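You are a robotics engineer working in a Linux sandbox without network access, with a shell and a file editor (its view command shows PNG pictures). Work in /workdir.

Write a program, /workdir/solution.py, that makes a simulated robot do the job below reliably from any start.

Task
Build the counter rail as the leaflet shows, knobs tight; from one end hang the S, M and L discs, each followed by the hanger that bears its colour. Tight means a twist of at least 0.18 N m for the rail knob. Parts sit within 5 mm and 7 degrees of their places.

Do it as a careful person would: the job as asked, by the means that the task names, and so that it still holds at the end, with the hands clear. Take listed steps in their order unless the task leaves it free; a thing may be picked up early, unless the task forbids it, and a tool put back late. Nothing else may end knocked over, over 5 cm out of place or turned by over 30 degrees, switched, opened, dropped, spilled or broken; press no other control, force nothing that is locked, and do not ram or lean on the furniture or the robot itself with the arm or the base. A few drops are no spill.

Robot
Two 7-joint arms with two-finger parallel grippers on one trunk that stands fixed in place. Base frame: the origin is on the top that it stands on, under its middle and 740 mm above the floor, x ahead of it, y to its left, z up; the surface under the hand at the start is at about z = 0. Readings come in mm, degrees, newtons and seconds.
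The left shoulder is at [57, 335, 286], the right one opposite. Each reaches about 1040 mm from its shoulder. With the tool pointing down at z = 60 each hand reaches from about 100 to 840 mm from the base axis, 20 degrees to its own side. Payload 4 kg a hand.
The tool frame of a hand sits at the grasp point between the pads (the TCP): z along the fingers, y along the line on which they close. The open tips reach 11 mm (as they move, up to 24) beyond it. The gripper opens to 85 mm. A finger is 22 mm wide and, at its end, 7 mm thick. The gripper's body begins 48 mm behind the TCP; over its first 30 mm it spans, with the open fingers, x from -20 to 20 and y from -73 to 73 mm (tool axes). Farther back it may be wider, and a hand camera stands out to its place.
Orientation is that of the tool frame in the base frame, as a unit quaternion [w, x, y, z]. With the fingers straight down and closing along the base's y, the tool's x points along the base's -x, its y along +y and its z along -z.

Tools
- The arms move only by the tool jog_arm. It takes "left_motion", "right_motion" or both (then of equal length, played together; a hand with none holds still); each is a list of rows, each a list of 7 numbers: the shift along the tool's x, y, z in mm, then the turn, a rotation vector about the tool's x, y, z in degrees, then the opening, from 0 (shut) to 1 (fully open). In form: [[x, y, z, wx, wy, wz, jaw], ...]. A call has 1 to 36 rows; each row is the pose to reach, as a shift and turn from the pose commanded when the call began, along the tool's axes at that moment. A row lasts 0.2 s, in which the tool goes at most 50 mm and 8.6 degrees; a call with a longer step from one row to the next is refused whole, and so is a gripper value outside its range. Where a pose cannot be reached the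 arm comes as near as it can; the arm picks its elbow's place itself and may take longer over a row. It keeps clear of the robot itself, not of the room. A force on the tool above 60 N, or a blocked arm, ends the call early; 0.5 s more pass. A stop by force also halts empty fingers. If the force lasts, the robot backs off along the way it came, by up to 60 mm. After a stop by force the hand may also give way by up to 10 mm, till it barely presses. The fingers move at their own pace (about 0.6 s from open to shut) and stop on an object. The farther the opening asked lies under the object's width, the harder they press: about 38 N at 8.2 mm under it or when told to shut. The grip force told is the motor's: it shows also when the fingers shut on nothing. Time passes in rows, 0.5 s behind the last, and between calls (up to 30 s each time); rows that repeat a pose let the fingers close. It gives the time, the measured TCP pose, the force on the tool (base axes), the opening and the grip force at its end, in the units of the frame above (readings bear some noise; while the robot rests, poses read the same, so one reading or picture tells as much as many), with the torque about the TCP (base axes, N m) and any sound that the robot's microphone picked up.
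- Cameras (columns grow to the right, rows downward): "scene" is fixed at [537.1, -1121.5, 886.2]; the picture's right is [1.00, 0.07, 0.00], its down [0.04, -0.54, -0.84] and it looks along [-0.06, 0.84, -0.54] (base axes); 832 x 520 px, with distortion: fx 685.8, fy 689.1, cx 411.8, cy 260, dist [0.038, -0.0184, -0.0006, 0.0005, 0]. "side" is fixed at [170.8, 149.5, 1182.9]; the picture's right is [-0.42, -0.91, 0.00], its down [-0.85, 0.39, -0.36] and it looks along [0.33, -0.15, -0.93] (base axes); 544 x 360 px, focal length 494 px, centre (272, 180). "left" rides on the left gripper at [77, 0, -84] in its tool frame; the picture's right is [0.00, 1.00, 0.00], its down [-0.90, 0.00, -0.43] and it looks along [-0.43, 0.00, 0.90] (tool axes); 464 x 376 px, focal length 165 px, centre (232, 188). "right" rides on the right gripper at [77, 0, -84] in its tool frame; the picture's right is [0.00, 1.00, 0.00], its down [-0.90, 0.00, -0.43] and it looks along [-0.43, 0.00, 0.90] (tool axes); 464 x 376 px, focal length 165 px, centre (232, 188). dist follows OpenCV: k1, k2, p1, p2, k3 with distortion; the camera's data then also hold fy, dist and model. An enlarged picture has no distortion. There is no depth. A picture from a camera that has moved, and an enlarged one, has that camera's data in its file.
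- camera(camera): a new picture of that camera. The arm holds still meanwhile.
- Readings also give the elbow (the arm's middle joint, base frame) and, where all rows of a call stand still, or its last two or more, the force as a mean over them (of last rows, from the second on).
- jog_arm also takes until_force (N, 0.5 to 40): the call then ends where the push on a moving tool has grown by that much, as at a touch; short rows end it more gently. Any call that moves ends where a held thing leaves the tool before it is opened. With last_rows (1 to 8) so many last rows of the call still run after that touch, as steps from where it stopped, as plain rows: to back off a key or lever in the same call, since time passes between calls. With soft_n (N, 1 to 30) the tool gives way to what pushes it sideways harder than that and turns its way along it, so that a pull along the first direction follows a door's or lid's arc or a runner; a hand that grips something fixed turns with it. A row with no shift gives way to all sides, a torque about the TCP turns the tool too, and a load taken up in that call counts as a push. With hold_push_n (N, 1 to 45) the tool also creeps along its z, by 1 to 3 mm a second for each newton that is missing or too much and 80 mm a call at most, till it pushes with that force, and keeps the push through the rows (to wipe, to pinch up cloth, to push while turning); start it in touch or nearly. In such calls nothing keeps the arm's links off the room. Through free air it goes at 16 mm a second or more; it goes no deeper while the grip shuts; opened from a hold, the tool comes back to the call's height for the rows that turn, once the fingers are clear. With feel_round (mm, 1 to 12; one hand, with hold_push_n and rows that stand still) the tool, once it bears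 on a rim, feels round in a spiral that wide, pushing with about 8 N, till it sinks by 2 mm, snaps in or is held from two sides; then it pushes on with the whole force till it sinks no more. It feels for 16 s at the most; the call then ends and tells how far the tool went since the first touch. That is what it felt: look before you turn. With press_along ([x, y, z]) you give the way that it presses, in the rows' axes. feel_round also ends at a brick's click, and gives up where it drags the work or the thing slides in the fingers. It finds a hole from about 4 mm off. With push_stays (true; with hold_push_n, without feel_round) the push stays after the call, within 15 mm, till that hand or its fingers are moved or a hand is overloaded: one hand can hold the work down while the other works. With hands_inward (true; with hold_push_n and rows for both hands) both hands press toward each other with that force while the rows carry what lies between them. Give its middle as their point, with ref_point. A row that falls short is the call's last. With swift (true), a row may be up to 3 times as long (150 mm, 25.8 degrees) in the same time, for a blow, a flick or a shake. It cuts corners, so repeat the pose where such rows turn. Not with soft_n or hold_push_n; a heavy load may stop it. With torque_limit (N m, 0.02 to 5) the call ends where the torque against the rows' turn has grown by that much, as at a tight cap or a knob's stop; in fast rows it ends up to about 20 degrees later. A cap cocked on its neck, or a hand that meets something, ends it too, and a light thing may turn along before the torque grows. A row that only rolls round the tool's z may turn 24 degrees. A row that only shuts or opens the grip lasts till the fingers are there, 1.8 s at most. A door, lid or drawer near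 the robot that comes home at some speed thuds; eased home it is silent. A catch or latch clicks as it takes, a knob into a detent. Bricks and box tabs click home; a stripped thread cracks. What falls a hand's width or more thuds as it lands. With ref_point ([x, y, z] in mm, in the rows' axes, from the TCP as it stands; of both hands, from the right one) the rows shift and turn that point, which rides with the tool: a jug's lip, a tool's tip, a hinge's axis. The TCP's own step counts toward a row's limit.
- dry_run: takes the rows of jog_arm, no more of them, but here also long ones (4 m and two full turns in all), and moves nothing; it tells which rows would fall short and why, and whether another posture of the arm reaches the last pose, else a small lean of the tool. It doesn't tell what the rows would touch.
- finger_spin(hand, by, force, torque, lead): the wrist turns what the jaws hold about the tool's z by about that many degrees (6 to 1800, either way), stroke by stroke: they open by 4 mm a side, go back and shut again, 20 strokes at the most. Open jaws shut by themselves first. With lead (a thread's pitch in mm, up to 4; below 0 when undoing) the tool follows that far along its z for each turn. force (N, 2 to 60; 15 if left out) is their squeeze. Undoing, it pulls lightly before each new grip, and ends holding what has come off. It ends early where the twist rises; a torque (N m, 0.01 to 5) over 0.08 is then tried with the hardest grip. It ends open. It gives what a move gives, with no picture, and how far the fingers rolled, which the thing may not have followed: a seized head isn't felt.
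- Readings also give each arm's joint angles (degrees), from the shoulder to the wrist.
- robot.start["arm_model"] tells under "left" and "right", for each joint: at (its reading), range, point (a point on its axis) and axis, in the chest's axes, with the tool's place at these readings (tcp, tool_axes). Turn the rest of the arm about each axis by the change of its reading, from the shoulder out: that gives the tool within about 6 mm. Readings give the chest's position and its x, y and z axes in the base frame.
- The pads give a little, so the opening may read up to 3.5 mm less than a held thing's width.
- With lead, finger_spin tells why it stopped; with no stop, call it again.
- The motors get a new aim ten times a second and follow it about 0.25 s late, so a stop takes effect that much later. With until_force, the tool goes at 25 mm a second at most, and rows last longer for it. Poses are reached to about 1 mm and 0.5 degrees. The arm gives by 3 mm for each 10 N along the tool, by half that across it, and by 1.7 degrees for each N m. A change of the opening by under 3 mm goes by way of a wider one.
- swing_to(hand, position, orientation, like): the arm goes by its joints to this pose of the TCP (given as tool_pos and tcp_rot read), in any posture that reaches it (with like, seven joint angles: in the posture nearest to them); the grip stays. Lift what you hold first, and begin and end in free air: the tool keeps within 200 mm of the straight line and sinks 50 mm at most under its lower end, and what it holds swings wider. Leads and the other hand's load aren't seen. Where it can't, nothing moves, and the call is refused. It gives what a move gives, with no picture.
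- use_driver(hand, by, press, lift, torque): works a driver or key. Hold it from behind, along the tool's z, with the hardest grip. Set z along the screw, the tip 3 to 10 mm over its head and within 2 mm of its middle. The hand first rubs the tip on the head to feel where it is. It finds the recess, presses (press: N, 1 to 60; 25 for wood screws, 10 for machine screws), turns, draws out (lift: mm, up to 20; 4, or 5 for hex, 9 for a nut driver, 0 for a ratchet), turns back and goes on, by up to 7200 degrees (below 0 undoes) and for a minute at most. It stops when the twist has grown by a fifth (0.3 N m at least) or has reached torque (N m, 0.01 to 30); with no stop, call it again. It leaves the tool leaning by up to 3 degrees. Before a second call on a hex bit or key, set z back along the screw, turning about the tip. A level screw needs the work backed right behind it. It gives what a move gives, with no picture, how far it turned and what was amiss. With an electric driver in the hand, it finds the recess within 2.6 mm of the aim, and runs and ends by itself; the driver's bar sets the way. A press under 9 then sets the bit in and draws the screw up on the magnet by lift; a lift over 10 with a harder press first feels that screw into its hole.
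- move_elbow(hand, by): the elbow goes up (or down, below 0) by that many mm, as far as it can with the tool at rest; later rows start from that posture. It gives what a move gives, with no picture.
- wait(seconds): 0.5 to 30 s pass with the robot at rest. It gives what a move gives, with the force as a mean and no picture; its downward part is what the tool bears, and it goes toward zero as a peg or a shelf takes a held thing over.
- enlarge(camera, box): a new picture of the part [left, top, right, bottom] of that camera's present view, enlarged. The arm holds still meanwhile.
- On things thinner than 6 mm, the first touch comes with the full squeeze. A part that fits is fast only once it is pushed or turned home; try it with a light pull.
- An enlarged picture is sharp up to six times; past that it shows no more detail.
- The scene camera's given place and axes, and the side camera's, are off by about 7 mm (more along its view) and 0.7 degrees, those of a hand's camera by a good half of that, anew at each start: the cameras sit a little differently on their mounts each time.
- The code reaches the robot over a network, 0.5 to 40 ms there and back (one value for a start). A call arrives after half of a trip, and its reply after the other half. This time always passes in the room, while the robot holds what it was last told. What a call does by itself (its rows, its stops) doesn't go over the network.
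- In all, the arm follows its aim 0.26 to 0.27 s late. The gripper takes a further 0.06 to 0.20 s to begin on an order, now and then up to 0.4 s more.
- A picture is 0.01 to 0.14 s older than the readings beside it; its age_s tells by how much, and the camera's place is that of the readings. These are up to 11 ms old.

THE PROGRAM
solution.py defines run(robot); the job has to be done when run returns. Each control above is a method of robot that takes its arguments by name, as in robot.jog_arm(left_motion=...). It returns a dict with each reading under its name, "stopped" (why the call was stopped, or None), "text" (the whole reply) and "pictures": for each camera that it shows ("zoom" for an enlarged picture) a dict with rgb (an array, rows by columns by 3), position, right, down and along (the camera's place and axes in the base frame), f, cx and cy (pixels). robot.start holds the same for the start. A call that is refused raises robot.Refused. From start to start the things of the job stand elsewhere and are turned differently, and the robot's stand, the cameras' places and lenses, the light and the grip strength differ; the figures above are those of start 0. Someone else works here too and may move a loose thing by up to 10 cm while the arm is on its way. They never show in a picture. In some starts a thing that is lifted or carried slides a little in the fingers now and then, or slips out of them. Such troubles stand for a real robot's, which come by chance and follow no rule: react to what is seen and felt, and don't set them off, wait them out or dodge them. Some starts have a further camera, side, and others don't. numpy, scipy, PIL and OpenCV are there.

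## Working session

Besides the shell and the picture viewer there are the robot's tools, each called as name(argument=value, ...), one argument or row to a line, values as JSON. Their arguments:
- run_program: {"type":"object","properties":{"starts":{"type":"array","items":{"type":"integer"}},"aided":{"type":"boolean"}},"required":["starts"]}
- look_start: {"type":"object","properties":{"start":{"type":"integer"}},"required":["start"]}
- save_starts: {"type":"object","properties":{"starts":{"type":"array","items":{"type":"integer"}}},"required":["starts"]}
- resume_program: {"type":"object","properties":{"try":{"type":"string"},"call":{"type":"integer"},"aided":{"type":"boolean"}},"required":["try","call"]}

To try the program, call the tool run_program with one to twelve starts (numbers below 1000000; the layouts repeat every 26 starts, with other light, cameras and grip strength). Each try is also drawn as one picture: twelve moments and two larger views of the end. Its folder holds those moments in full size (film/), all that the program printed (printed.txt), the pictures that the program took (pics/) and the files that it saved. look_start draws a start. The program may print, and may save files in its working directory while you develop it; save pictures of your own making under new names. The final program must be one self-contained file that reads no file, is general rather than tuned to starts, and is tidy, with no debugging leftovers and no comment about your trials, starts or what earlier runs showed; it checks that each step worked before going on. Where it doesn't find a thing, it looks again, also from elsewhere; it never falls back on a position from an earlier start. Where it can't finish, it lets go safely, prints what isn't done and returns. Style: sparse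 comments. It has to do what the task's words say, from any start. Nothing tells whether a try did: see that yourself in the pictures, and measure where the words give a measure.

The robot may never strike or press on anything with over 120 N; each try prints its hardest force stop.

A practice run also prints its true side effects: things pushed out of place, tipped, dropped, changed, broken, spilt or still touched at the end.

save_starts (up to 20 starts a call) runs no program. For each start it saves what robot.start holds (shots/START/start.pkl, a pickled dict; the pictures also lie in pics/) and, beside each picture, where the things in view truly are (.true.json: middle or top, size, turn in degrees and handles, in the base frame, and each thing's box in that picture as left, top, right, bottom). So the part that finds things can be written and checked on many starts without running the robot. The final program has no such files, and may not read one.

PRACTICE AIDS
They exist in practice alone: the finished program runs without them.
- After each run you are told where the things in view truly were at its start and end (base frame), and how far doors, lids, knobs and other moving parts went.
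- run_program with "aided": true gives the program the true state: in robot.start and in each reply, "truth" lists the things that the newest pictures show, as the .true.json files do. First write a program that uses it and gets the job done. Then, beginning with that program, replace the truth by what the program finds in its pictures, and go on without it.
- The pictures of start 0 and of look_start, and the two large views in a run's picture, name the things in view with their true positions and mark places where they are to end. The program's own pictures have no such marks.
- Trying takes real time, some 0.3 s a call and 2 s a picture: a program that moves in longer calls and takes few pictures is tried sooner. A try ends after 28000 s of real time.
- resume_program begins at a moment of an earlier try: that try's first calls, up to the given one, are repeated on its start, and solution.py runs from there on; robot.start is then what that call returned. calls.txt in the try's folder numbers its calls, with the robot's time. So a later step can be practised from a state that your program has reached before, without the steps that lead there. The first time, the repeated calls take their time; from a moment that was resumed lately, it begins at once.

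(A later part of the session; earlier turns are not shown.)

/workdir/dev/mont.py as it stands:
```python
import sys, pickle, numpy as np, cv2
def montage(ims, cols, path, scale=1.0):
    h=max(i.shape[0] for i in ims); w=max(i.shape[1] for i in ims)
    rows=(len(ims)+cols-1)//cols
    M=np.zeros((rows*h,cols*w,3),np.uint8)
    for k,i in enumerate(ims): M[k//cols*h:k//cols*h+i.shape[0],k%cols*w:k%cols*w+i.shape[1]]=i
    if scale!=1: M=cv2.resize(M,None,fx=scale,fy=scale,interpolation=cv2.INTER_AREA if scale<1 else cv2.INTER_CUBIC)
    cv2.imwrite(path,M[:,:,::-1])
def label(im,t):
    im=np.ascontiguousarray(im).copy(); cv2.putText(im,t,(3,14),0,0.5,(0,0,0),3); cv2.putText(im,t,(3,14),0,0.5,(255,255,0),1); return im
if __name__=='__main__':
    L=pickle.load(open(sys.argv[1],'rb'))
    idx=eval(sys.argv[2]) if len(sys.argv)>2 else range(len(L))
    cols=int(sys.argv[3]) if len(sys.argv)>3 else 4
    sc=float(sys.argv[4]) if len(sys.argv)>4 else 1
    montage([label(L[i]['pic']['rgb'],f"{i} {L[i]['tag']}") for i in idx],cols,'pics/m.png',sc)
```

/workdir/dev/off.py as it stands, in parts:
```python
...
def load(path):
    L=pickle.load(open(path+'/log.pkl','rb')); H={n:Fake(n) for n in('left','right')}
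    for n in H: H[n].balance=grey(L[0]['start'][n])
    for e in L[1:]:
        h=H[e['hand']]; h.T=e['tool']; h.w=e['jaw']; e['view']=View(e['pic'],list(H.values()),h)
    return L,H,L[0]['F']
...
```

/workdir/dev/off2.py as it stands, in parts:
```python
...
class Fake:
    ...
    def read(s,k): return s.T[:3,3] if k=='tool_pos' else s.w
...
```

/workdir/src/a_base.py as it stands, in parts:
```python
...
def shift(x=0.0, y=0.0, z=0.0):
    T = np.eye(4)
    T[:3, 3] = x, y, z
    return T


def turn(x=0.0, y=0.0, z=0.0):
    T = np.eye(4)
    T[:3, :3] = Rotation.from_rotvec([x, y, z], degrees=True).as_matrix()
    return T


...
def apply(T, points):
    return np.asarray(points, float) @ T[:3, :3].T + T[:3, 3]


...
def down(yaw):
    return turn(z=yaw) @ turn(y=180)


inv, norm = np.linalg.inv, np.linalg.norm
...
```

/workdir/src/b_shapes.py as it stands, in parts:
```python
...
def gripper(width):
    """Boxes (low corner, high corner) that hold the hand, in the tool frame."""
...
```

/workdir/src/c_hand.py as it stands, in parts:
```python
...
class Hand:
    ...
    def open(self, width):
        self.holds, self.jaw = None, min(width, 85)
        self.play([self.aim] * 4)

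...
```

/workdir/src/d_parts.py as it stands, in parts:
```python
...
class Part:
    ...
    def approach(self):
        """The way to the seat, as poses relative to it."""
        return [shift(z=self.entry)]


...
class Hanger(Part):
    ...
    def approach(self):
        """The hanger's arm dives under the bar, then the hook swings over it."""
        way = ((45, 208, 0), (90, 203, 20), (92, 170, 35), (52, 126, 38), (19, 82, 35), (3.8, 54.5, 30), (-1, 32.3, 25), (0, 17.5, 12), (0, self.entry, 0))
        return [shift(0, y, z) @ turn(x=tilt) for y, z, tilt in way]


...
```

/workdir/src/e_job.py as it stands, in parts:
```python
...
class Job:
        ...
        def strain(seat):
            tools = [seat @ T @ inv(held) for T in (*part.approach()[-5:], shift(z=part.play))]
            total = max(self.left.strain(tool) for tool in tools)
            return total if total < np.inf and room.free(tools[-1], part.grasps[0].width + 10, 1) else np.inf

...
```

```bash
cd /workdir && cat src/e_job.py
```

```text
# The job

RIGHT_STANDS = [shift(-200, -60, 320) @ down(60), shift(-200, -40, 320) @ turn(x=-20) @ down(170), shift(-160, -60, 320) @ down(260)]
POST = shift(-330, -340, 400) @ turn(z=25) @ turn(y=-60) @ down(180)
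LEFT_STANDS = [shift(x, y, 345) @ down(90) for x, y in ((360, 60), (200, -30), (0, 80), (-180, -30), (-360, 40))]
LEFT_SLANTS = [shift(-100, 0, 320) @ turn(y=-22) @ down(20), shift(60, 0, 320) @ turn(x=-22) @ down(190)]
INKS = ('blue', 'green', 'red', 'yellow', 'dark', 'metal', 'plumb')
HOVER = 70


class Job:
    def __init__(self, robot):
        self.readings = dict(robot.start)
        self.hands = self.left, self.right = [Hand(robot, name, self.readings) for name in ('left', 'right')]
        self.left.other, self.right.other = self.right, self.left
        self.uprights, self.knobs = ([kind(f'{side} {kind.__name__.lower()}', x) for side, x in zip(('first', 'second'), SOCKETS)] for kind in (Upright, Knob))
        self.bar = Bar('bar', 0)
        self.discs = [Disc(colour) for colour in ('yellow', 'green', 'red')]
        self.parts = [*self.uprights, self.bar, *self.knobs, *self.discs]
        self.foot, self.fixtures, self.tight = None, None, set()

    # Finding things

    def find_foot(self):
        """Finds the foot and calibrates the hand cameras on it; gives the views of the kit taken on the way."""
        owners = {hand.name: hand for hand in self.hands}
        views = [View(picture, self.hands, owners.get(name)) for name, picture in self.readings['pictures'].items()]
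        for hand in self.hands:
            hand.travel(placed(hand.aim, [*hand.aim[:2, 3], 345]))
        for attempt in range(3):
            foot = Survey(views, shift(550) @ turn(z=90), ['wood']).search(FOOT, 0)[0][0]
            foot = foot @ turn(z=180 * (foot[:2, 1] @ foot[:2, 3] > 0))
            sockets, kit = [], []
            for hand, stand in [(self.right, T) for T in RIGHT_STANDS + [POST]] + [(self.left, T) for T in LEFT_STANDS + LEFT_SLANTS]:
                hand.travel(foot @ shift(y=-15 * attempt) @ stand)
                hand.rest()
                kit += self.overview(hand)
                if abs(stand[0, 3]) < 350:
                    sockets += [hand.look(apply(foot, point), size + 30 * attempt) for point, size in FOOT.close_ups]
            try:
                self.foot = calibrate(self.hands, foot, sockets)
                return kit
            except Trouble:
                views += kit
                self.left.travel(foot @ LEFT_STANDS[0])
        raise Trouble('the foot was not found')

    def overview(self, hand):
        return [hand.look(), hand.look(apply(hand.pose(), [0, 0, 320]), 520)]

    def seek(self, survey, part, height=None):
        """Sets the part's pose to its best match in the survey, and tells whether that is good enough."""
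        views, spread = survey.views[1::2], (6, 6, 6, 6, 6, 10) if height is None else (6, 6, 2, 2, 2, 10)
        yaws = (0, 30, 60) if isinstance(part, Upright) else (0, 180) if isinstance(part, Hanger) else (0,)
        trials = [(*fit(part.shape, [guess @ turn(z=yaw) for yaw in yaws], views, spread), merit) for guess, merit in survey.search(part.shape, height)]
        trials = sorted(trials, key=lambda trial: -trial[1] ** 2 * trial[2])[:3]
        trials = [(*fit(part.shape, scattered(pose, np.array(spread) / 1.5, 5), views, spread), merit) for pose, _, merit in trials]
        pose, score, _ = max(trials, key=lambda trial: trial[1] ** 2 * trial[2])
        note('seek', part, pose, score)
        if score > part.sure - 0.03:
            part.pose = pose
            survey.erase(part.shape, pose)
        return part.pose is not None

    def find_kit(self):
        views = self.find_foot()
        self.fixtures = apply(self.foot, np.vstack([FOOT_BLOCK, LEAFLET]))
        survey = Survey(views, self.foot, INKS)
        survey.erase(FOOT, self.foot)
        for part in [self.bar, *self.uprights, *self.knobs, *self.discs]:
            self.seek(survey, part, part.stowed)
        if any(disc.pose is None for disc in self.discs):
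            self.resurvey()
        views += [self.right.look(disc.pose[:3, 3], 125) for disc in self.discs]
        merits = {disc: letter_merits(disc, views) for disc in self.discs}
        order = max(itertools.permutations(self.discs), key=lambda discs: sum(merits[disc][letter] for disc, letter in zip(discs, 'SML')))
        note('letters', [(disc.name, merits[disc]) for disc in order])
        hangers = [Hanger(disc.colour, span, x) for disc, span, x in zip(order, (107, 122, 137), NOTCHES[1::2])]
        for disc, hanger, x in zip(order, hangers, NOTCHES[::2]):
            disc.station = x
            self.seek(survey, hanger, hanger.stowed)
        self.parts[-3:] = [*order, *hangers]
        for pair in (self.uprights, self.knobs):
            if all(part.pose is not None for part in pair):
                pair[0].pose, pair[1].pose = sorted((part.pose for part in pair), key=lambda T: (inv(self.foot) @ T)[0, 3])
        self.fixtures = np.vstack([self.fixtures] + [apply(part.pose, part.holder) for part in self.parts if part.pose is not None])

    def resurvey(self):
        """Looks over the whole table again, and seeks each part that is not where it was."""
        views = self.overview(self.right)
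        for stand in LEFT_STANDS + LEFT_SLANTS:
            self.go(self.left, self.foot @ stand)
            self.left.rest()
            views += self.overview(self.left)
        survey = Survey(views, self.foot, INKS)
        survey.erase(FOOT, self.foot)
        for part in self.parts:
            if part.pose is not None:
                pose, score = fit(part.shape, [part.pose], views[1::2], (2, 2, 2, 2, 2, 2))
                note('still', part, pose, score)
                if score > part.sure - 0.05:
                    survey.erase(part.shape, part.pose)
                else:
                    part.pose = None
        for part in self.parts:
            if part.pose is None:
                self.seek(survey, part)

    def close_views(self, part, hands=None):
        spots = [(apply(part.pose, point), size) for point, size in part.shape.close_ups]
        return [hand.look(point, size) for hand in hands or self.hands for point, size in spots if hand.faces(point)]

    def spot(self, part, spread=(4, 4, 1.5, 3, 3, 5), hands=None, count=5):
        """Measures a part that lies free; gives how far it is from where it was thought to be."""
        views = self.close_views(part, hands)
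        pose, score = fit(part.shape, scattered(part.pose, spread, count), views, spread) if views else (None, 0)
        note('spot', part, pose, score, views)
        if score < part.sure:
            part.pose = None
            raise Missing(f'the {part.name} is not where it was')
        moved, part.pose = norm(pose[:3, 3] - part.pose[:3, 3]), pose
        return moved

    def feel(self, part):
        """Measures how the part sits in the fingers, where it may have slid or swung."""
        hand = part.hand
        hand.rest()
        tool, spread = hand.pose(), (4, 0.7, 4, 0.7, 5 if part.swings else 0.1, 1)
        part.pose = tool @ part.held
        views = self.close_views(part)
        slides = [shift(z=-fall) @ part.pose for fall in (7, 14, 22, 30)]
        slides = [T - np.outer([*tool[:3, 1], 0], [0, 0, 0, tool[:3, 1] @ (T - part.pose)[:3, 3]]) for T in slides]
        swings = [tool @ turn(y=swing) @ inv(tool) @ T for T in (part.pose, slides[0]) for swing in part.swings]
        pose, score = fit(part.shape, [part.pose] + slides + swings, views, spread, tool)
        note('feel', part, pose, score, views)
        if score < part.sure:
            raise Missing(f'the {part.name} is not seen in the hand')
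        part.pose, part.held, hand.holds = pose, inv(tool) @ pose, float(hand.read('gripper_width'))

    # Moving about

    def room(self, hand, without=None):
        other = apply(hand.other.aim, np.vstack([block(*box, 14) for box in gripper(hand.other.jaw)]))
        parts = [apply(part.pose, part.shape.points) for part in self.parts if part is not without and part.pose is not None]
        return Room(self.foot, np.vstack([self.fixtures, other] + parts))

    def go(self, hand, goal, jaw=None):
        """Takes the hand to the goal by the lowest clear way: out, up, across and in."""
        part = next((part for part in self.parts if part.hand is hand), None)
        room, load = self.room(hand, part), apply(part.held, part.shape.points[::2]) if part else None
        width = hand.holds or max(hand.jaw, jaw or 0)

        def clear(start, end, margin):
            return all(room.free(hand.drawn_in(T), width, margin, load) for T in hand.path(start, end, 100, 50))

        def way_out(T):
            asides = [T, T @ shift(z=-110)] + [shift(*self.foot[:3, :2] @ step) @ T for step in (*arc(90, -90, 225, 8), *arc(200, -90, 225, 8))]
            return next((aside for aside in asides if hand.strain(aside) < np.inf and clear(T, aside, 3) and clear(aside, shift(z=260) @ aside, 3)), T)

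        first, last = way_out(hand.aim), way_out(goal)
        for height in np.arange(max(first[2, 3], last[2, 3]), 560, 15):
            above = [placed(T, [*T[:2, 3], height]) for T in (first, last)]
            if clear(*above, 30 if part else 22):
                break
        else:
            raise Trouble('there is no clear way')
        for T in (first, *above, last, goal):
            if T is above[1] and jaw:
                hand.jaw = jaw
            if norm(between(hand.aim, hand.drawn_in(T))) > 0.5:
                hand.travel(T)

    def seat(self, part):
        """Where the part belongs, given how the parts under it stand."""
        x, y, yaw = part.station, 0, 0
        tops = [(inv(self.foot) @ upright.pose)[:2, 3] for upright in self.uprights if upright.pose is not None]
        if part is self.bar:
            (x, y), yaw = np.mean(tops, 0), np.degrees(np.arctan2(*(tops[1] - tops[0])[::-1]))
        elif isinstance(part, Knob):
            x, y = tops[self.knobs.index(part)]
        elif not isinstance(part, Upright):
            bar = inv(self.foot) @ self.bar.pose
            yaw = wrap(2 * heading(bar)) / 2
            x, y, _ = apply(placed(turn(z=yaw), bar[:3, 3]), [x, 0, 0])
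        return self.foot @ shift(x, y, part.seated) @ turn(z=yaw)

    def in_place(self, part):
        if part.pose is None or part.hand:
            return False
        seat = self.foot @ shift(part.station, 0, part.seated)
        errors = [between(seat @ turn(z=yaw), part.pose) for yaw in part.turns]
        askew = min(norm(error[3:]) for error in errors)
        return norm(errors[0][:3]) < 4 and (part in self.tight if isinstance(part, Knob) else askew < 5)

    def best_seat(self, part, held, room):
        """Of the seats that look alike, the one that suits the left arm best with the part held so, and its strain."""
        def strain(seat):
            tools = [seat @ T @ inv(held) for T in (*part.approach()[-5:], shift(z=part.play))]
            total = max(self.left.strain(tool) for tool in tools)
            return total if total < np.inf and room.free(tools[-1], part.grasps[0].width + 10, 1) else np.inf

        return min(((seat, strain(seat)) for seat in (self.seat(part) @ turn(z=yaw) for yaw in part.turns)), key=lambda pair: pair[1])

    # Picking up

    def can_take(self, hand, pose, grasp, room):
        tool = pose @ grasp.tool
        return room.free(tool, grasp.width + 3, -0.5) and all(room.free(tool @ shift(z=-back), grasp.gap, min(back / 8 - 0.5, 3)) for back in (0, 20, 45, HOVER))

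    def choose(self, part):
        """The best (hand, pose, grasp) for picking the part up."""
        options = []
        for hand, grasps, extra in ((self.left, part.grasps, 0), (self.left, part.spare, 200)):
            for pose, grasp in itertools.product([part.pose @ turn(z=yaw) for yaw in part.turns], grasps):
                tool = pose @ grasp.tool
                if tool[2, 2] < -0.45:
                    strain = max(hand.strain(tool), hand.strain(tool @ shift(z=-HOVER)))
                    options.append((extra + grasp.cost + strain + 0.3 * angle(tool[:3, 2], -UP), hand, pose, grasp, not extra))
        rooms, around = {hand: self.room(hand) for hand in self.hands}, self.room(self.left, part)
        for cost, hand, pose, grasp, direct in sorted(options, key=lambda option: option[0]):
            if cost < np.inf and self.can_take(hand, pose, grasp, rooms[hand]):
                if not direct or self.best_seat(part, inv(grasp.tool), around)[1] < np.inf:
                    return hand, pose, grasp
        raise Trouble(f'the {part.name} cannot be reached')

    def pick(self, part):
        for _ in range(5):
            hand, part.pose, grasp = self.choose(part)
            note('choose', part, part.pose @ grasp.tool, grasp.cost)
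            self.go(hand, part.pose @ grasp.tool @ shift(z=-HOVER), grasp.gap)
            hand.rest()
            if self.spot(part) > 5:
                continue
            tool = part.pose @ grasp.tool
            hand.swing(hand.drawn_in(tool @ shift(z=-HOVER)))
            if hand.touch(tool, 8, speed=25):
                if norm(hand.aim[:3, 3] - tool[:3, 3]) > 4:
                    raise Trouble('the fingers met something')
                hand.move(hand.aim @ shift(z=-1))
            if self.spot(part, (1.5, 1.5, 0.3, 0.5, 0.5, 1), [hand], 2) < 2.5:
                break
            hand.move(hand.aim @ shift(z=-HOVER), speed=60)
        else:
            raise Trouble(f'the {part.name} does not keep still')
        hand.grip(grasp.width)
        part.hand, part.grasp, part.held = hand, grasp, inv(hand.pose()) @ part.pose
        part.held[1, 3] = inv(grasp.tool)[1, 3]
        if hand.touch(hand.drawn_in(shift(z=part.lift) @ hand.aim), 12, speed=25):
            raise Trouble(f'the {part.name} is caught')

    def release(self, part, room=14):
        hand, part.hand = part.hand, None
        part.pose = hand.pose() @ part.held
        hand.open(hand.read('gripper_width') + room)
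        hand.move(hand.drawn_in(hand.aim @ shift(z=-HOVER)), speed=60)
        hand.rest()

    def put_down(self, part):
        """Sets the part on a free place of the board, near to where it is and well within reach."""
        hand, room = part.hand, self.room(part.hand, part)
        level = placed(part.pose, [0, 0, 0])
        load, bottom = apply(part.held, part.shape.points), apply(level, part.shape.points)[:, 2].min()
        spots = apply(self.foot, grid(range(-360, 361, 20), range(-120, 101, 20), [BOARD - bottom]))
        for spot in sorted(spots, key=lambda spot: norm(spot - part.pose[:3, 3])):
            tool = placed(level, spot) @ inv(part.held)
            upright_reach = hand.strain(placed(down(hand.bearing(tool) + 180), spot + [0, 0, HOVER + 35])) < np.inf
            if upright_reach and hand.strain(tool) < np.inf and room.tree.query(spot)[0] > 45 and all(room.free(shift(z=up) @ tool, hand.holds + 20, 3, load) for up in (5, 40, 100, 160)):
                self.go(hand, shift(z=30) @ tool)
                hand.touch(shift(z=-6) @ tool, 3, speed=20)
                return self.release(part, 20)
        raise Trouble('there is no free place')

    # Mounting

    def lower(self, part, seat):
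        """Lowers the part into its seat by feel, and tries a little to the side where it sticks."""
        hand, rng = self.left, np.random.default_rng(1)
        for attempt, aside in enumerate([(0, 0)] * 2 + [*arc(1.5, 0, 300, 6), *arc(2.8, 30, 330, 6)]):
            twist = rng.choice([-0.3, 0, 0.3]) * (attempt > 1)
            target = seat @ shift(*aside) @ turn(z=twist) @ inv(part.held)
            hand.move(placed(target, [*target[:2, 3], hand.aim[2, 3]]))
            hand.touch(shift(z=-5) @ target, part.push)
            gap = hand.pose()[2, 3] - target[2, 3]
            note('lower', part, hand.pose() @ part.held, attempt, gap)
            if gap < part.play:
                return
            hand.move(shift(z=7) @ hand.aim, speed=25)
            hand.swing(hand.aim)
            if attempt % 4 == 0:
                self.feel(part)
        raise Trouble(f'the {part.name} does not go in')

    def tighten(self, knob):
        hand = self.left
        for _ in range(2):
            hand.play([hand.aim @ knob.held @ turn(z=-10 * k) @ inv(knob.held) for k in range(1, 16)], hold_push_n=4)
        knob.held = inv(hand.pose()) @ placed(hand.pose() @ knob.held, [*self.seat(knob)[:2, 3], (hand.pose() @ knob.held)[2, 3]])
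        for _ in range(6):
            reply = hand.call('finger_spin', hand=hand.name, by=1800, lead=1.0, force=20, torque=0.28)
            hand.aim, hand.holds = hand.pose(), None
            note('spin', knob, hand.aim @ knob.held, reply['text'][:300])
            if 'rose to the torque asked for' in reply['text']:
                self.tight.add(knob)
                return
        raise Trouble(f'the {knob.name} does not get tight')

    def mount(self, part):
        hand = self.left
        seat, strain = self.best_seat(part, part.held, self.room(hand, part))
        if isinstance(part, Knob):
            if angle(inv(part.held)[:3, 2], -UP) > 5:
                return self.put_down(part)
            part.held = placed(turn(y=180), part.held[:3, 3])
            seat = placed(turn(z=hand.bearing(seat) - 25), seat[:3, 3])
        elif strain == np.inf:
            return self.put_down(part)
        way = [seat @ T for T in part.approach()]
        self.go(hand, way[0] @ inv(part.held))
        if len(way) > 1:
            self.feel(part)
        for pose in way[1:-4]:
            hand.move(pose @ inv(part.held), speed=90, spin=20)
        hand.swing(hand.aim)
        self.feel(part)
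        if isinstance(part, Knob):
            part.held = placed(turn(y=180), part.held[:3, 3])
        for pose in way[-4:]:
            if hand.touch(pose @ inv(part.held), 5, speed=20):
                note('touched', part, hand.pose() @ part.held)
        self.lower(part, seat)
        if isinstance(part, Knob):
            self.tighten(part)
        self.release(part)
        self.spot(part, (2, 2, 4, 3, 3, 4))

    def recover(self, part, trouble):
        """Leaves the hands in a state from which the part can be tried again."""
        for hand in self.hands:
            width = float(hand.read('gripper_width'))
            if part.hand is hand and width > 2 and not isinstance(trouble, Missing):
                hand.holds = width
                continue
            if part.hand is hand:
                part.hand = part.pose = None
            if hand is self.left:
                hand.open(width + 16)
                hand.touch(hand.drawn_in(hand.aim @ shift(z=-HOVER)), 15, speed=25)

    def advance(self, part):
        """One try at the part, from whatever state it is in."""
        if any(other.pose is None for other in self.parts[:self.parts.index(part) + 1]):
            return self.resurvey()
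        if not part.hand:
            self.pick(part)
        self.feel(part)
        self.mount(part)

    def build(self):
        self.find_kit()
        tries = collections.Counter()
        while True:
            part = next((part for part in self.parts if not self.in_place(part)), None)
            if part is None:
                break
            tries[part] += 1
            if tries[part] > 8:
                raise Trouble(f'the {part.name} could not be mounted')
            try:
                self.advance(part)
            except Trouble as trouble:
                print(f'{part.name}: {trouble}')
                self.recover(part, trouble)
        self.go(self.left, self.foot @ LEFT_STANDS[2])


def run(robot):
    job = Job(robot)
    try:
        job.build()
    except Trouble as trouble:
        print(f'Stopped, as {trouble}. Not done:', ', '.join(part.name for part in job.parts if not job.in_place(part)))
```

```bash
cd /workdir && ls runs | tail -30; ls runs/021_start8; ls dev pics | head -100; cat dev/off2.py dev/show.py
```

```text
006_start0
007_start0
008_start0
009_start0
010_start0
011_start0
012_start0
013_start0
014_start0
015_start0
016_start1
017_start0
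018_start1
018_start2
018_start3
018_start4
018_start5
018_start6
019_start0
020_start10
020_start11
020_start2
020_start7
020_start8
020_start9
021_start11
021_start2
021_start8
022_start11
023_start11
calls.txt
film
film.png
log.pkl
pics
printed.txt
solution.py
dev:
a1.py
base0.py
collect_job.py
collect_view.py
e1.py
e10.py
e11.py
e12.py
e2.py
e3.py
e4.py
e5.py
e6.py
e7.py
e8.py
e9.py
hpath.py
ink.py
mont.py
off.py
off2.py
p1.py
r2.py
rect.py
show.py
stat.py
t1.py
t2.py
t3.py
t4.py
t5.py
t6.py
t7.py
t8.py
trace.py
vis0.py

pics:
m.png
m0.png
m1.png
import pickle, sys, time
sys.path.insert(0,'/workdir/dev')
from mont import montage,label
for _f in ('a_base','b_shapes','b_sight','b_survey','c_hand','d_parts','e_job'): exec(compile(open(f'/workdir/src/{_f}.py').read(),_f,'exec'))
np.set_printoptions(suppress=True,precision=1,linewidth=220)
class Fake:
    def __init__(s,name): s.name=name; s.mount=np.eye(4); s.balance=np.ones(3); s.T=shift(0,0,3000); s.w=85.
    def pose(s): return s.T
    def read(s,k): return s.T[:3,3] if k=='tool_pos' else s.w
class Log:
        d=pickle.load(open(f'/workdir/runs/{path}/log.pkl','rb')); s.log,s.notes,s.F=d['log'],d['notes'],d['foot']
        s.H={n:Fake(n) for n in('left','right')}
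        for n,h in s.H.items(): h.mount,h.balance=d['mounts'][n]
    def __getitem__(s,i):
        e=s.log[i]
        for n,h in s.H.items(): h.T,h.w=e['tools'][n]
        return View(e['pic'],list(s.H.values()),s.H.get(e['hand']))
    def loc(s,T): return between(np.eye(4),inv(s.F)@T)
    def truth(s,i,name): return [(apply(inv(s.F),t['centre']).round(1),t['yaw'],t['tilt']) for t in s.log[i]['truth'] or [] if name in t['name']]
SH={'upright':UPRIGHT,'bar':BAR,'knob':KNOB,**{c+' disc':disc_shape(c) for c in('yellow','green','red')},**{c+' hanger':hanger_shape(c,w) for c,w in(('yellow',107),('green',122),('red',137))}}
def shape_of(name): return SH.get(name) or SH[name.split()[-1]]
def draw(view,items,text='',reach=0.8):
    im=np.clip(view.rgb,0,255).astype(np.uint8).copy()
    for shape,pose in items:
        r=view.match(shape,pose,reach)
        for (u,v),q in zip(view.project(r[:,:3]),r):
            good=q[8]*np.exp(-(q[6]/(0.45+0.8*q[7]))**2)>.4
            cv2.circle(im,(int(u*16-8),int(v*16-8)),16,(0,255,255) if good else (255,0,255),-1,cv2.LINE_AA,4)
    return label(im,text)
def note(*a): pass
exec(open('/workdir/dev/off2.py').read())
G=Log(sys.argv[1]); idx=eval(sys.argv[2]); ims=[]
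for i in idx:
    items=[(shape_of(n),r[0]) for w,n,r,_ in G.notes if w in('spot','feel') and r[0] is not None and i in r[2]]
    ims.append(draw(G[i],items[:1],str(i)))
montage(ims,int(sys.argv[3]) if len(sys.argv)>3 else 4,'pics/m.png',float(sys.argv[4]) if len(sys.argv)>4 else 0.75)
```

View /workdir/start0/pics/000_scene.png

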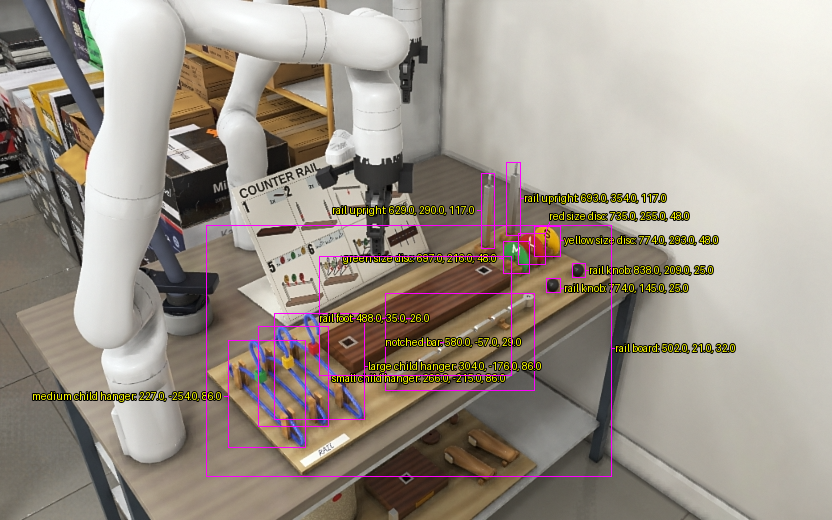

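View /workdir/runs/021_start8/film.png

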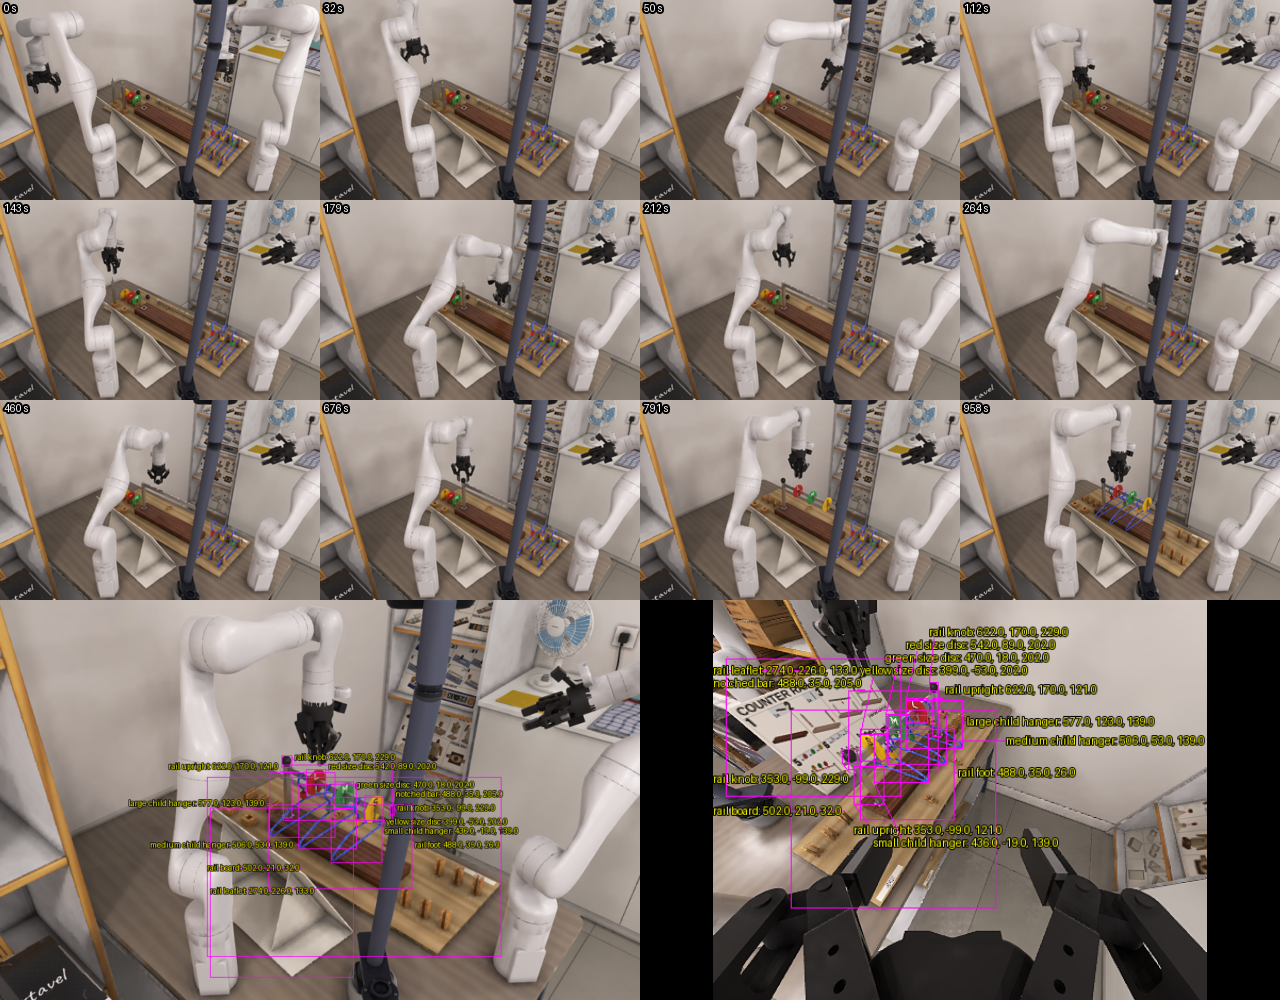

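```bash
cd /workdir && grep -v '^$' runs/021_start2/printed.txt | cut -c1-170 | grep -v -e spin -e letters | tail -62
```

```text
   752 feel    green disc [-23.8   1.  261.9  -0.1  -0.   -0.3] 0.64 pics 147-148
   760 lower   green disc [-24.5   0.1 205.6   0.    0.   -0.3] 0 3.63
   765 spot    green disc [-24.2   0.4 201.1  -0.2  -0.4  -0.3] 0.63 pics 149-150
   765 choose  red disc [ 329.9  -19.6   80.5 -126.9  127.1   -0.5] 0
   770 spot    red disc [330.6 -19.4  46.9   0.2  -0.7  -0.4] 0.64 pics 151-152
   774 spot    red disc [330.7 -19.5  46.9   0.2  -0.6  -0.5] 0.61 pics 153-153
   780 feel    red disc [331.1 -18.2  96.5   1.1  -0.8  -0.8] 0.68 pics 154-155
   789 feel    red disc [ 75.5   0.8 261.7  -0.5   0.1  -0.4] 0.67 pics 156-157
   797 lower   red disc [ 75.1  -0.4 204.7  -0.1   0.2  -0.4] 0 2.73
   802 spot    red disc [ 76.6   0.8 201.2  -0.5  -0.3  -0.3] 0.63 pics 158-159
   802 choose  yellow hanger [-333.8    7.3  155.2  112.7 -112.5   25.5] 0
   808 spot    yellow hanger [-332.7  -19.   138.9   -0.2    0.9    0. ] 0.43 pics 160-163
   814 spot    yellow hanger [-332.2  -19.3  138.9   -0.2    1.    -0.1] 0.55 pics 164-165
   820 feel    yellow hanger [-332.8  -16.2  205.3    0.1    1.    -0.3] 0.47 pics 166-169
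   828 feel    yellow hanger [-73.9  41.4 402.4   0.3  -0.   -0.2] 0.61 pics 170-173
   837 feel    yellow hanger [-74.5  19.3 273.   34.8   0.2  -0.1] 0.55 pics 174-177
   850 lower   yellow hanger [-74.1  -0.2 190.4   0.1  -0.1  -0.1] 0 -1.07
   854 spot    yellow hanger [-74.1   0.5 190.3   2.9  -0.    0.2] 0.59 pics 178-181
   854 choose  green hanger [-389.2    7.3  154.7  112.8 -112.6   25.5] 0
   860 spot    green hanger [-388.   -19.4  139.3   -0.1    0.7   -0. ] 0.40 pics 182-185
   865 spot    green hanger [-387.9  -19.3  139.3   -0.1    0.8   -0.1] 0.53 pics 186-187
   871 feel    green hanger [-387.1  -20.5  211.4   -0.7    0.5   -0.3] 0.40 pics 188-191
   881 feel    green hanger [ 25.7  46.9 395.3   0.6  -0.   -0. ] 0.64 pics 192-195
   890 feel    green hanger [ 26.1  19.4 273.6  35.    0.1   0.1] 0.57 pics 196-199
   903 lower   green hanger [ 25.9  -0.7 190.3   0.1   0.2  -0.1] 0 -1.12
   908 spot    green hanger [ 26.    0.2 190.3   2.9   0.   -0.1] 0.63 pics 200-203
   908 choose  red hanger [-279.     7.3  155.4  112.7 -112.6   25.6] 0
   914 spot    red hanger [-278.1  -18.4  137.5   -0.1    0.9   -0.1] 0.53 pics 204-207
   919 spot    red hanger [-277.5  -18.9  137.5   -0.2    1.    -0. ] 0.56 pics 208-209
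   925 feel    red hanger [-277.8  -16.5  206.7   -0.2    1.2   -0.1] 0.63 pics 210-213
   938 choose  red hanger [-300.3    6.5  152.3  112.5 -112.1   25.2] 0
   941 spot    red hanger [-300.4  -22.5  134.4   -1.8    0.9   -0.2] 0.42 pics 214-217
   946 spot    red hanger [-301.1  -22.2  134.4   -1.8    1.3   -0.3] 0.52 pics 218-219
red hanger: the fingers closed to 0.0 mm, not to 6
   954 choose  red hanger [-300.6    5.4  149.8  111.2 -111.3   26.2] 0
   956 spot    red hanger [-302.3  -23.5  133.6   -1.7    0.6   -0.4] 0.40 pics 220-223
   961 spot    red hanger [-302.   -23.2  133.6   -1.8    0.7   -0.4] 0.51 pics 224-225
red hanger: the fingers closed to 0.0 mm, not to 6
   968 choose  red hanger [-301.6    4.4  149.1  111.3 -111.7   26.7] 0
   970 spot    red hanger [-302.9  -24.9  133.    -1.4    0.3   -0.4] 0.39 pics 226-229
   976 spot    red hanger [-302.9  -24.7  133.    -1.5    0.3   -0.4] 0.52 pics 230-231
red hanger: the fingers closed to 0.2 mm, not to 6
   983 choose  red hanger [-302.7    2.9  148.7  111.5 -112.1   26.9] 0
   984 spot    red hanger [-302.8  -30.5  132.4   -0.4    0.4   -0.4] 0.42 pics 232-235
   984 choose  red hanger [-302.5   -3.2  148.5  112.1 -112.7   25.9] 0
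   987 spot    red hanger [-303.6  -31.4  131.8    0.4   -0.    -0.3] 0.41 pics 236-239
   993 spot    red hanger [-303.4  -31.3  131.8    0.4    0.1   -0.3] 0.54 pics 240-241
red hanger: the fingers closed to 0.1 mm, not to 6
  1000 choose  red hanger [-303.2   -4.2  148.3  112.7 -113.3   25.5] 0
  1001 spot    red hanger [-303.7  -32.5  131.5    0.6   -0.    -0.3] 0.42 pics 242-245
  1006 spot    red hanger [-303.   -32.7  131.3   -0.1    0.3   -0.4] 0.54 pics 246-247
red hanger: the fingers closed to 0.1 mm, not to 6
  1014 choose  red hanger [-302.8   -5.5  147.6  112.4 -113.    25.7] 0
  1017 spot    red hanger [-303.6  -33.3  130.5    0.8   -0.1   -0.3] 0.40 pics 248-251
  1022 spot    red hanger [-303.4  -33.2  130.4    0.8    0.    -0.4] 0.52 pics 252-253
red hanger: the fingers closed to 0.0 mm, not to 6
  1029 choose  red hanger [-303.2   -6.3  147.2  112.9 -113.7   25.2] 0
  1030 spot    red hanger [-304.2  -35.3  130.3    1.5   -0.3   -0.3] 0.41 pics 254-257
  1036 spot    red hanger [-304.   -35.   130.3    1.5   -0.2   -0.3] 0.53 pics 258-259
red hanger: the fingers closed to 0.0 mm, not to 6
Stopped, as the red hanger could not be mounted. Not done: red hanger
END 1043.1 ['red hanger'] 
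```

```bash
cd /workdir && cat dev/p1.py | head -50; grep -v '^$' runs/023_start11/printed.txt | cut -c1-200 | head -40
```

```text
def note(*a): pass
def run(robot):
    import re
    job = Job(robot); L, R = job.hands
    F = shift(452.6, -0.2, 0) @ turn(z=45)
    L.travel(placed(L.aim, [*L.aim[:2, 3], 345])); R.travel(placed(R.aim, [*R.aim[:2, 3], 400]))
    R.travel(F @ RIGHT_STANDS[1]); R.travel(F @ POST)
    L.jaw = 21; L.travel(F @ shift(-330, 30, 300) @ turn(x=-26) @ down(90))
    def limit(T):
        rows = [[*between(np.eye(4), inv(L.aim) @ Q).tolist(), L.jaw / 85] for Q in (shift(*F[:3, 0] * 60) @ T, shift(*F[:3, 0] * -40) @ T)]
        t = re.findall(r'row (\d): [^;]*; short by ([\d.]+)', robot.dry_run(left_motion=rows)['text'])
        return int(float(t[0][1])) - 40 if t else -40
    for jaw in (21, 6):
        L.open(jaw)
        for lean in (10, -26, -41, -55):
            T = F @ shift(-389, 2.6, 145.5) @ turn(x=lean) @ down(90) @ shift(z=-10)
            print(jaw, lean, 'back', [limit(T @ shift(z=-b)) for b in (0, 20, 40, 60, 80)], 'up', [limit(shift(z=b) @ T) for b in (25, 50, 75)])
21 10 back [-21, -24, -26, -30, -32] up [-16, -14, -10]
21 -26 back [2, 5, 9, 10, 10] up [6, 8, 12]
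21 -41 back [2, 2, 0, -9, -21] up [6, 8, 12]
21 -55 back [-1, -7, -19, 43, 60] up [1, 5, 9]
6 10 back [-23, -24, -26, -30, -32] up [-19, -15, -13]
6 -26 back [0, 2, 6, 6, 7] up [2, 6, 8]
6 -41 back [0, 0, -2, -9, -23] up [3, 6, 8]
6 -55 back [-4, -9, -21, 43, 60] up [0, 4, 6]
```

```bash
cd /workdir && cat > dev/t9.py <<'EOF'
exec(open('/workdir/dev/off2.py').read())
from scipy.optimize import least_squares
data={(21,10):[-21,-24,-26,-30,-32,-16,-14,-10],(21,-26):[2,5,9,10,10,6,8,12],(21,-41):[2,2,0,-9,-21,6,8,12],(21,-55):[-1,-7,-19,None,None,1,5,9],
(6,10):[-23,-24,-26,-30,-32,-19,-15,-13],(6,-26):[0,2,6,6,7,2,6,8],(6,-41):[0,0,-2,-9,-23,3,6,8],(6,-55):[-4,-9,-21,None,None,0,4,6]}
rows=[]
for (jaw,lean),d in data.items():
    T=shift(-389,2.6,145.5)@turn(x=lean)@down(90)@shift(z=-10)
    for Q,v in zip([T@shift(z=-b) for b in (0,20,40,60,80)]+[shift(z=b)@T for b in (25,50,75)],d):
        if v is not None: rows.append((jaw,shift(v)@Q,lean))
def dist(p,jaw,Q):
    pts=apply(inv(Q),[(p[0],p[1],z) for z in range(0,330,5)])[:,None]; B=gripper(jaw)
    return norm(np.maximum(np.maximum(B[:,0]-pts,pts-B[:,1]),0),axis=-1).min()
for p in ([-516,43],):
    for k in data:
        print(k,np.array([dist(p,j,Q) for j,Q,l in rows if (j,l)==k]))
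r=least_squares(lambda p:[dist(p,j,Q)-p[2] for j,Q,l in rows],[-516,43,60]); print(r.x,np.abs(r.fun).max(),r.fun.std())
import pickle
s=pickle.load(open('shots/11/start.pkl','rb'))
F=shift(452.6,-0.2,0)@turn(z=45)
for n in('left','right'):
    m=s['arm_model'][n]; print(type(m), m.keys() if hasattr(m,'keys') else '')
    for j in m['joints'] if 'joints' in m else []: print(j)
print(s['chest position'])
class H(Hand):
    def __init__(s,sh): s.shoulder=np.array(sh,float)
for lay,F in(('near',shift(452.6,-0.2,0)@turn(z=45)),('far',shift(487.83,35.07,0)@turn(z=45))):
  h=H([60,330,286])
  for lean in (-35,-26,-17,-8,0):
    g=shift(0,22.6,7)@turn(x=lean)@down(90)@shift(z=-10)
    for flip in (0,180):
        hg=Hanger('green',122,25)
        print(lay,lean,flip,[np.array([h.strain(F@shift(x,0,191.5)@T@g@turn(z=flip)) for T in hg.approach()]).max().round(1) for x in(-75,25,125)], [round(h.strain(F@shift(x,-20,138.5)@g@turn(z=flip)),1) for x in (-389,-279)])
EOF
python dev/t9.py
```

```text
(21, 10) [49.2 49.3 50.4 50.7 52.5 53.1 54.7 58.1]
(21, -26) [61.  64.  68.  69.  69.1 65.  67.  71. ]
(21, -41) [61.  61.  59.9 55.1 52.4 65.  67.  71. ]
(21, -55) [58.  53.8 50.  60.  64.  68. ]
(6, 10) [47.6 49.3 50.4 50.7 52.5 50.7 53.9 55.6]
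(6, -26) [59.  61.  65.  65.  66.1 61.  65.  67. ]
(6, -41) [59.  59.  57.9 55.1 51.2 62.  65.  67. ]
(6, -55) [55.  51.9 48.4 59.  63.  65. ]
[-479.4   38.6   26.9] 8.402034638751466 3.3146973278437155
<class 'dict'> dict_keys(['at', 'range', 'point', 'axis', 'slides', 'tcp', 'tool_axes'])
<class 'dict'> dict_keys(['at', 'range', 'point', 'axis', 'slides', 'tcp', 'tool_axes'])
[-0.1, -0.0, 285.7]
near -35 0 [np.float64(0.2), np.float64(0.5), np.float64(1.1)] [np.float64(1.7), np.float64(1.3)]
near -35 180 [np.float64(inf), np.float64(inf), np.float64(39.1)] [np.float64(22.8), np.float64(32.7)]
near -26 0 [np.float64(1.8), np.float64(2.3), np.float64(4.4)] [np.float64(1.7), np.float64(1.2)]
near -26 180 [np.float64(inf), np.float64(inf), np.float64(40.3)] [np.float64(22.9), np.float64(32.8)]
near -17 0 [np.float64(12.9), np.float64(13.5), np.float64(16.5)] [np.float64(1.7), np.float64(1.2)]
near -17 180 [np.float64(inf), np.float64(inf), np.float64(52.8)] [np.float64(23.0), np.float64(32.8)]
near -8 0 [np.float64(inf), np.float64(inf), np.float64(inf)] [np.float64(1.7), np.float64(1.2)]
near -8 180 [np.float64(inf), np.float64(inf), np.float64(inf)] [np.float64(23.1), np.float64(32.9)]
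near 0 0 [np.float64(inf), np.float64(inf), np.float64(inf)] [np.float64(1.7), np.float64(1.2)]
near 0 180 [np.float64(inf), np.float64(inf), np.float64(inf)] [np.float64(23.1), np.float64(33.0)]
far -35 0 [np.float64(0.1), np.float64(0.8), np.float64(1.4)] [np.float64(1.5), np.float64(1.0)]
far -35 180 [np.float64(inf), np.float64(44.7), np.float64(33.8)] [np.float64(27.1), np.float64(37.8)]
far -26 0 [np.float64(1.7), np.float64(3.2), np.float64(6.2)] [np.float64(1.5), np.float64(1.0)]
far -26 180 [np.float64(inf), np.float64(45.2), np.float64(36.5)] [np.float64(27.1), np.float64(37.8)]
far -17 0 [np.float64(12.8), np.float64(14.7), np.float64(inf)] [np.float64(1.5), np.float64(1.0)]
far -17 180 [np.float64(inf), np.float64(57.3), np.float64(inf)] [np.float64(27.2), np.float64(37.9)]
far -8 0 [np.float64(inf), np.float64(inf), np.float64(inf)] [np.float64(1.5), np.float64(1.0)]
far -8 180 [np.float64(inf), np.float64(inf), np.float64(inf)] [np.float64(27.3), np.float64(38.0)]
far 0 0 [np.float64(inf), np.float64(inf), np.float64(inf)] [np.float64(1.5), np.float64(1.0)]
far 0 180 [np.float64(inf), np.float64(inf), np.float64(inf)] [np.float64(27.4), np.float64(38.0)]
```

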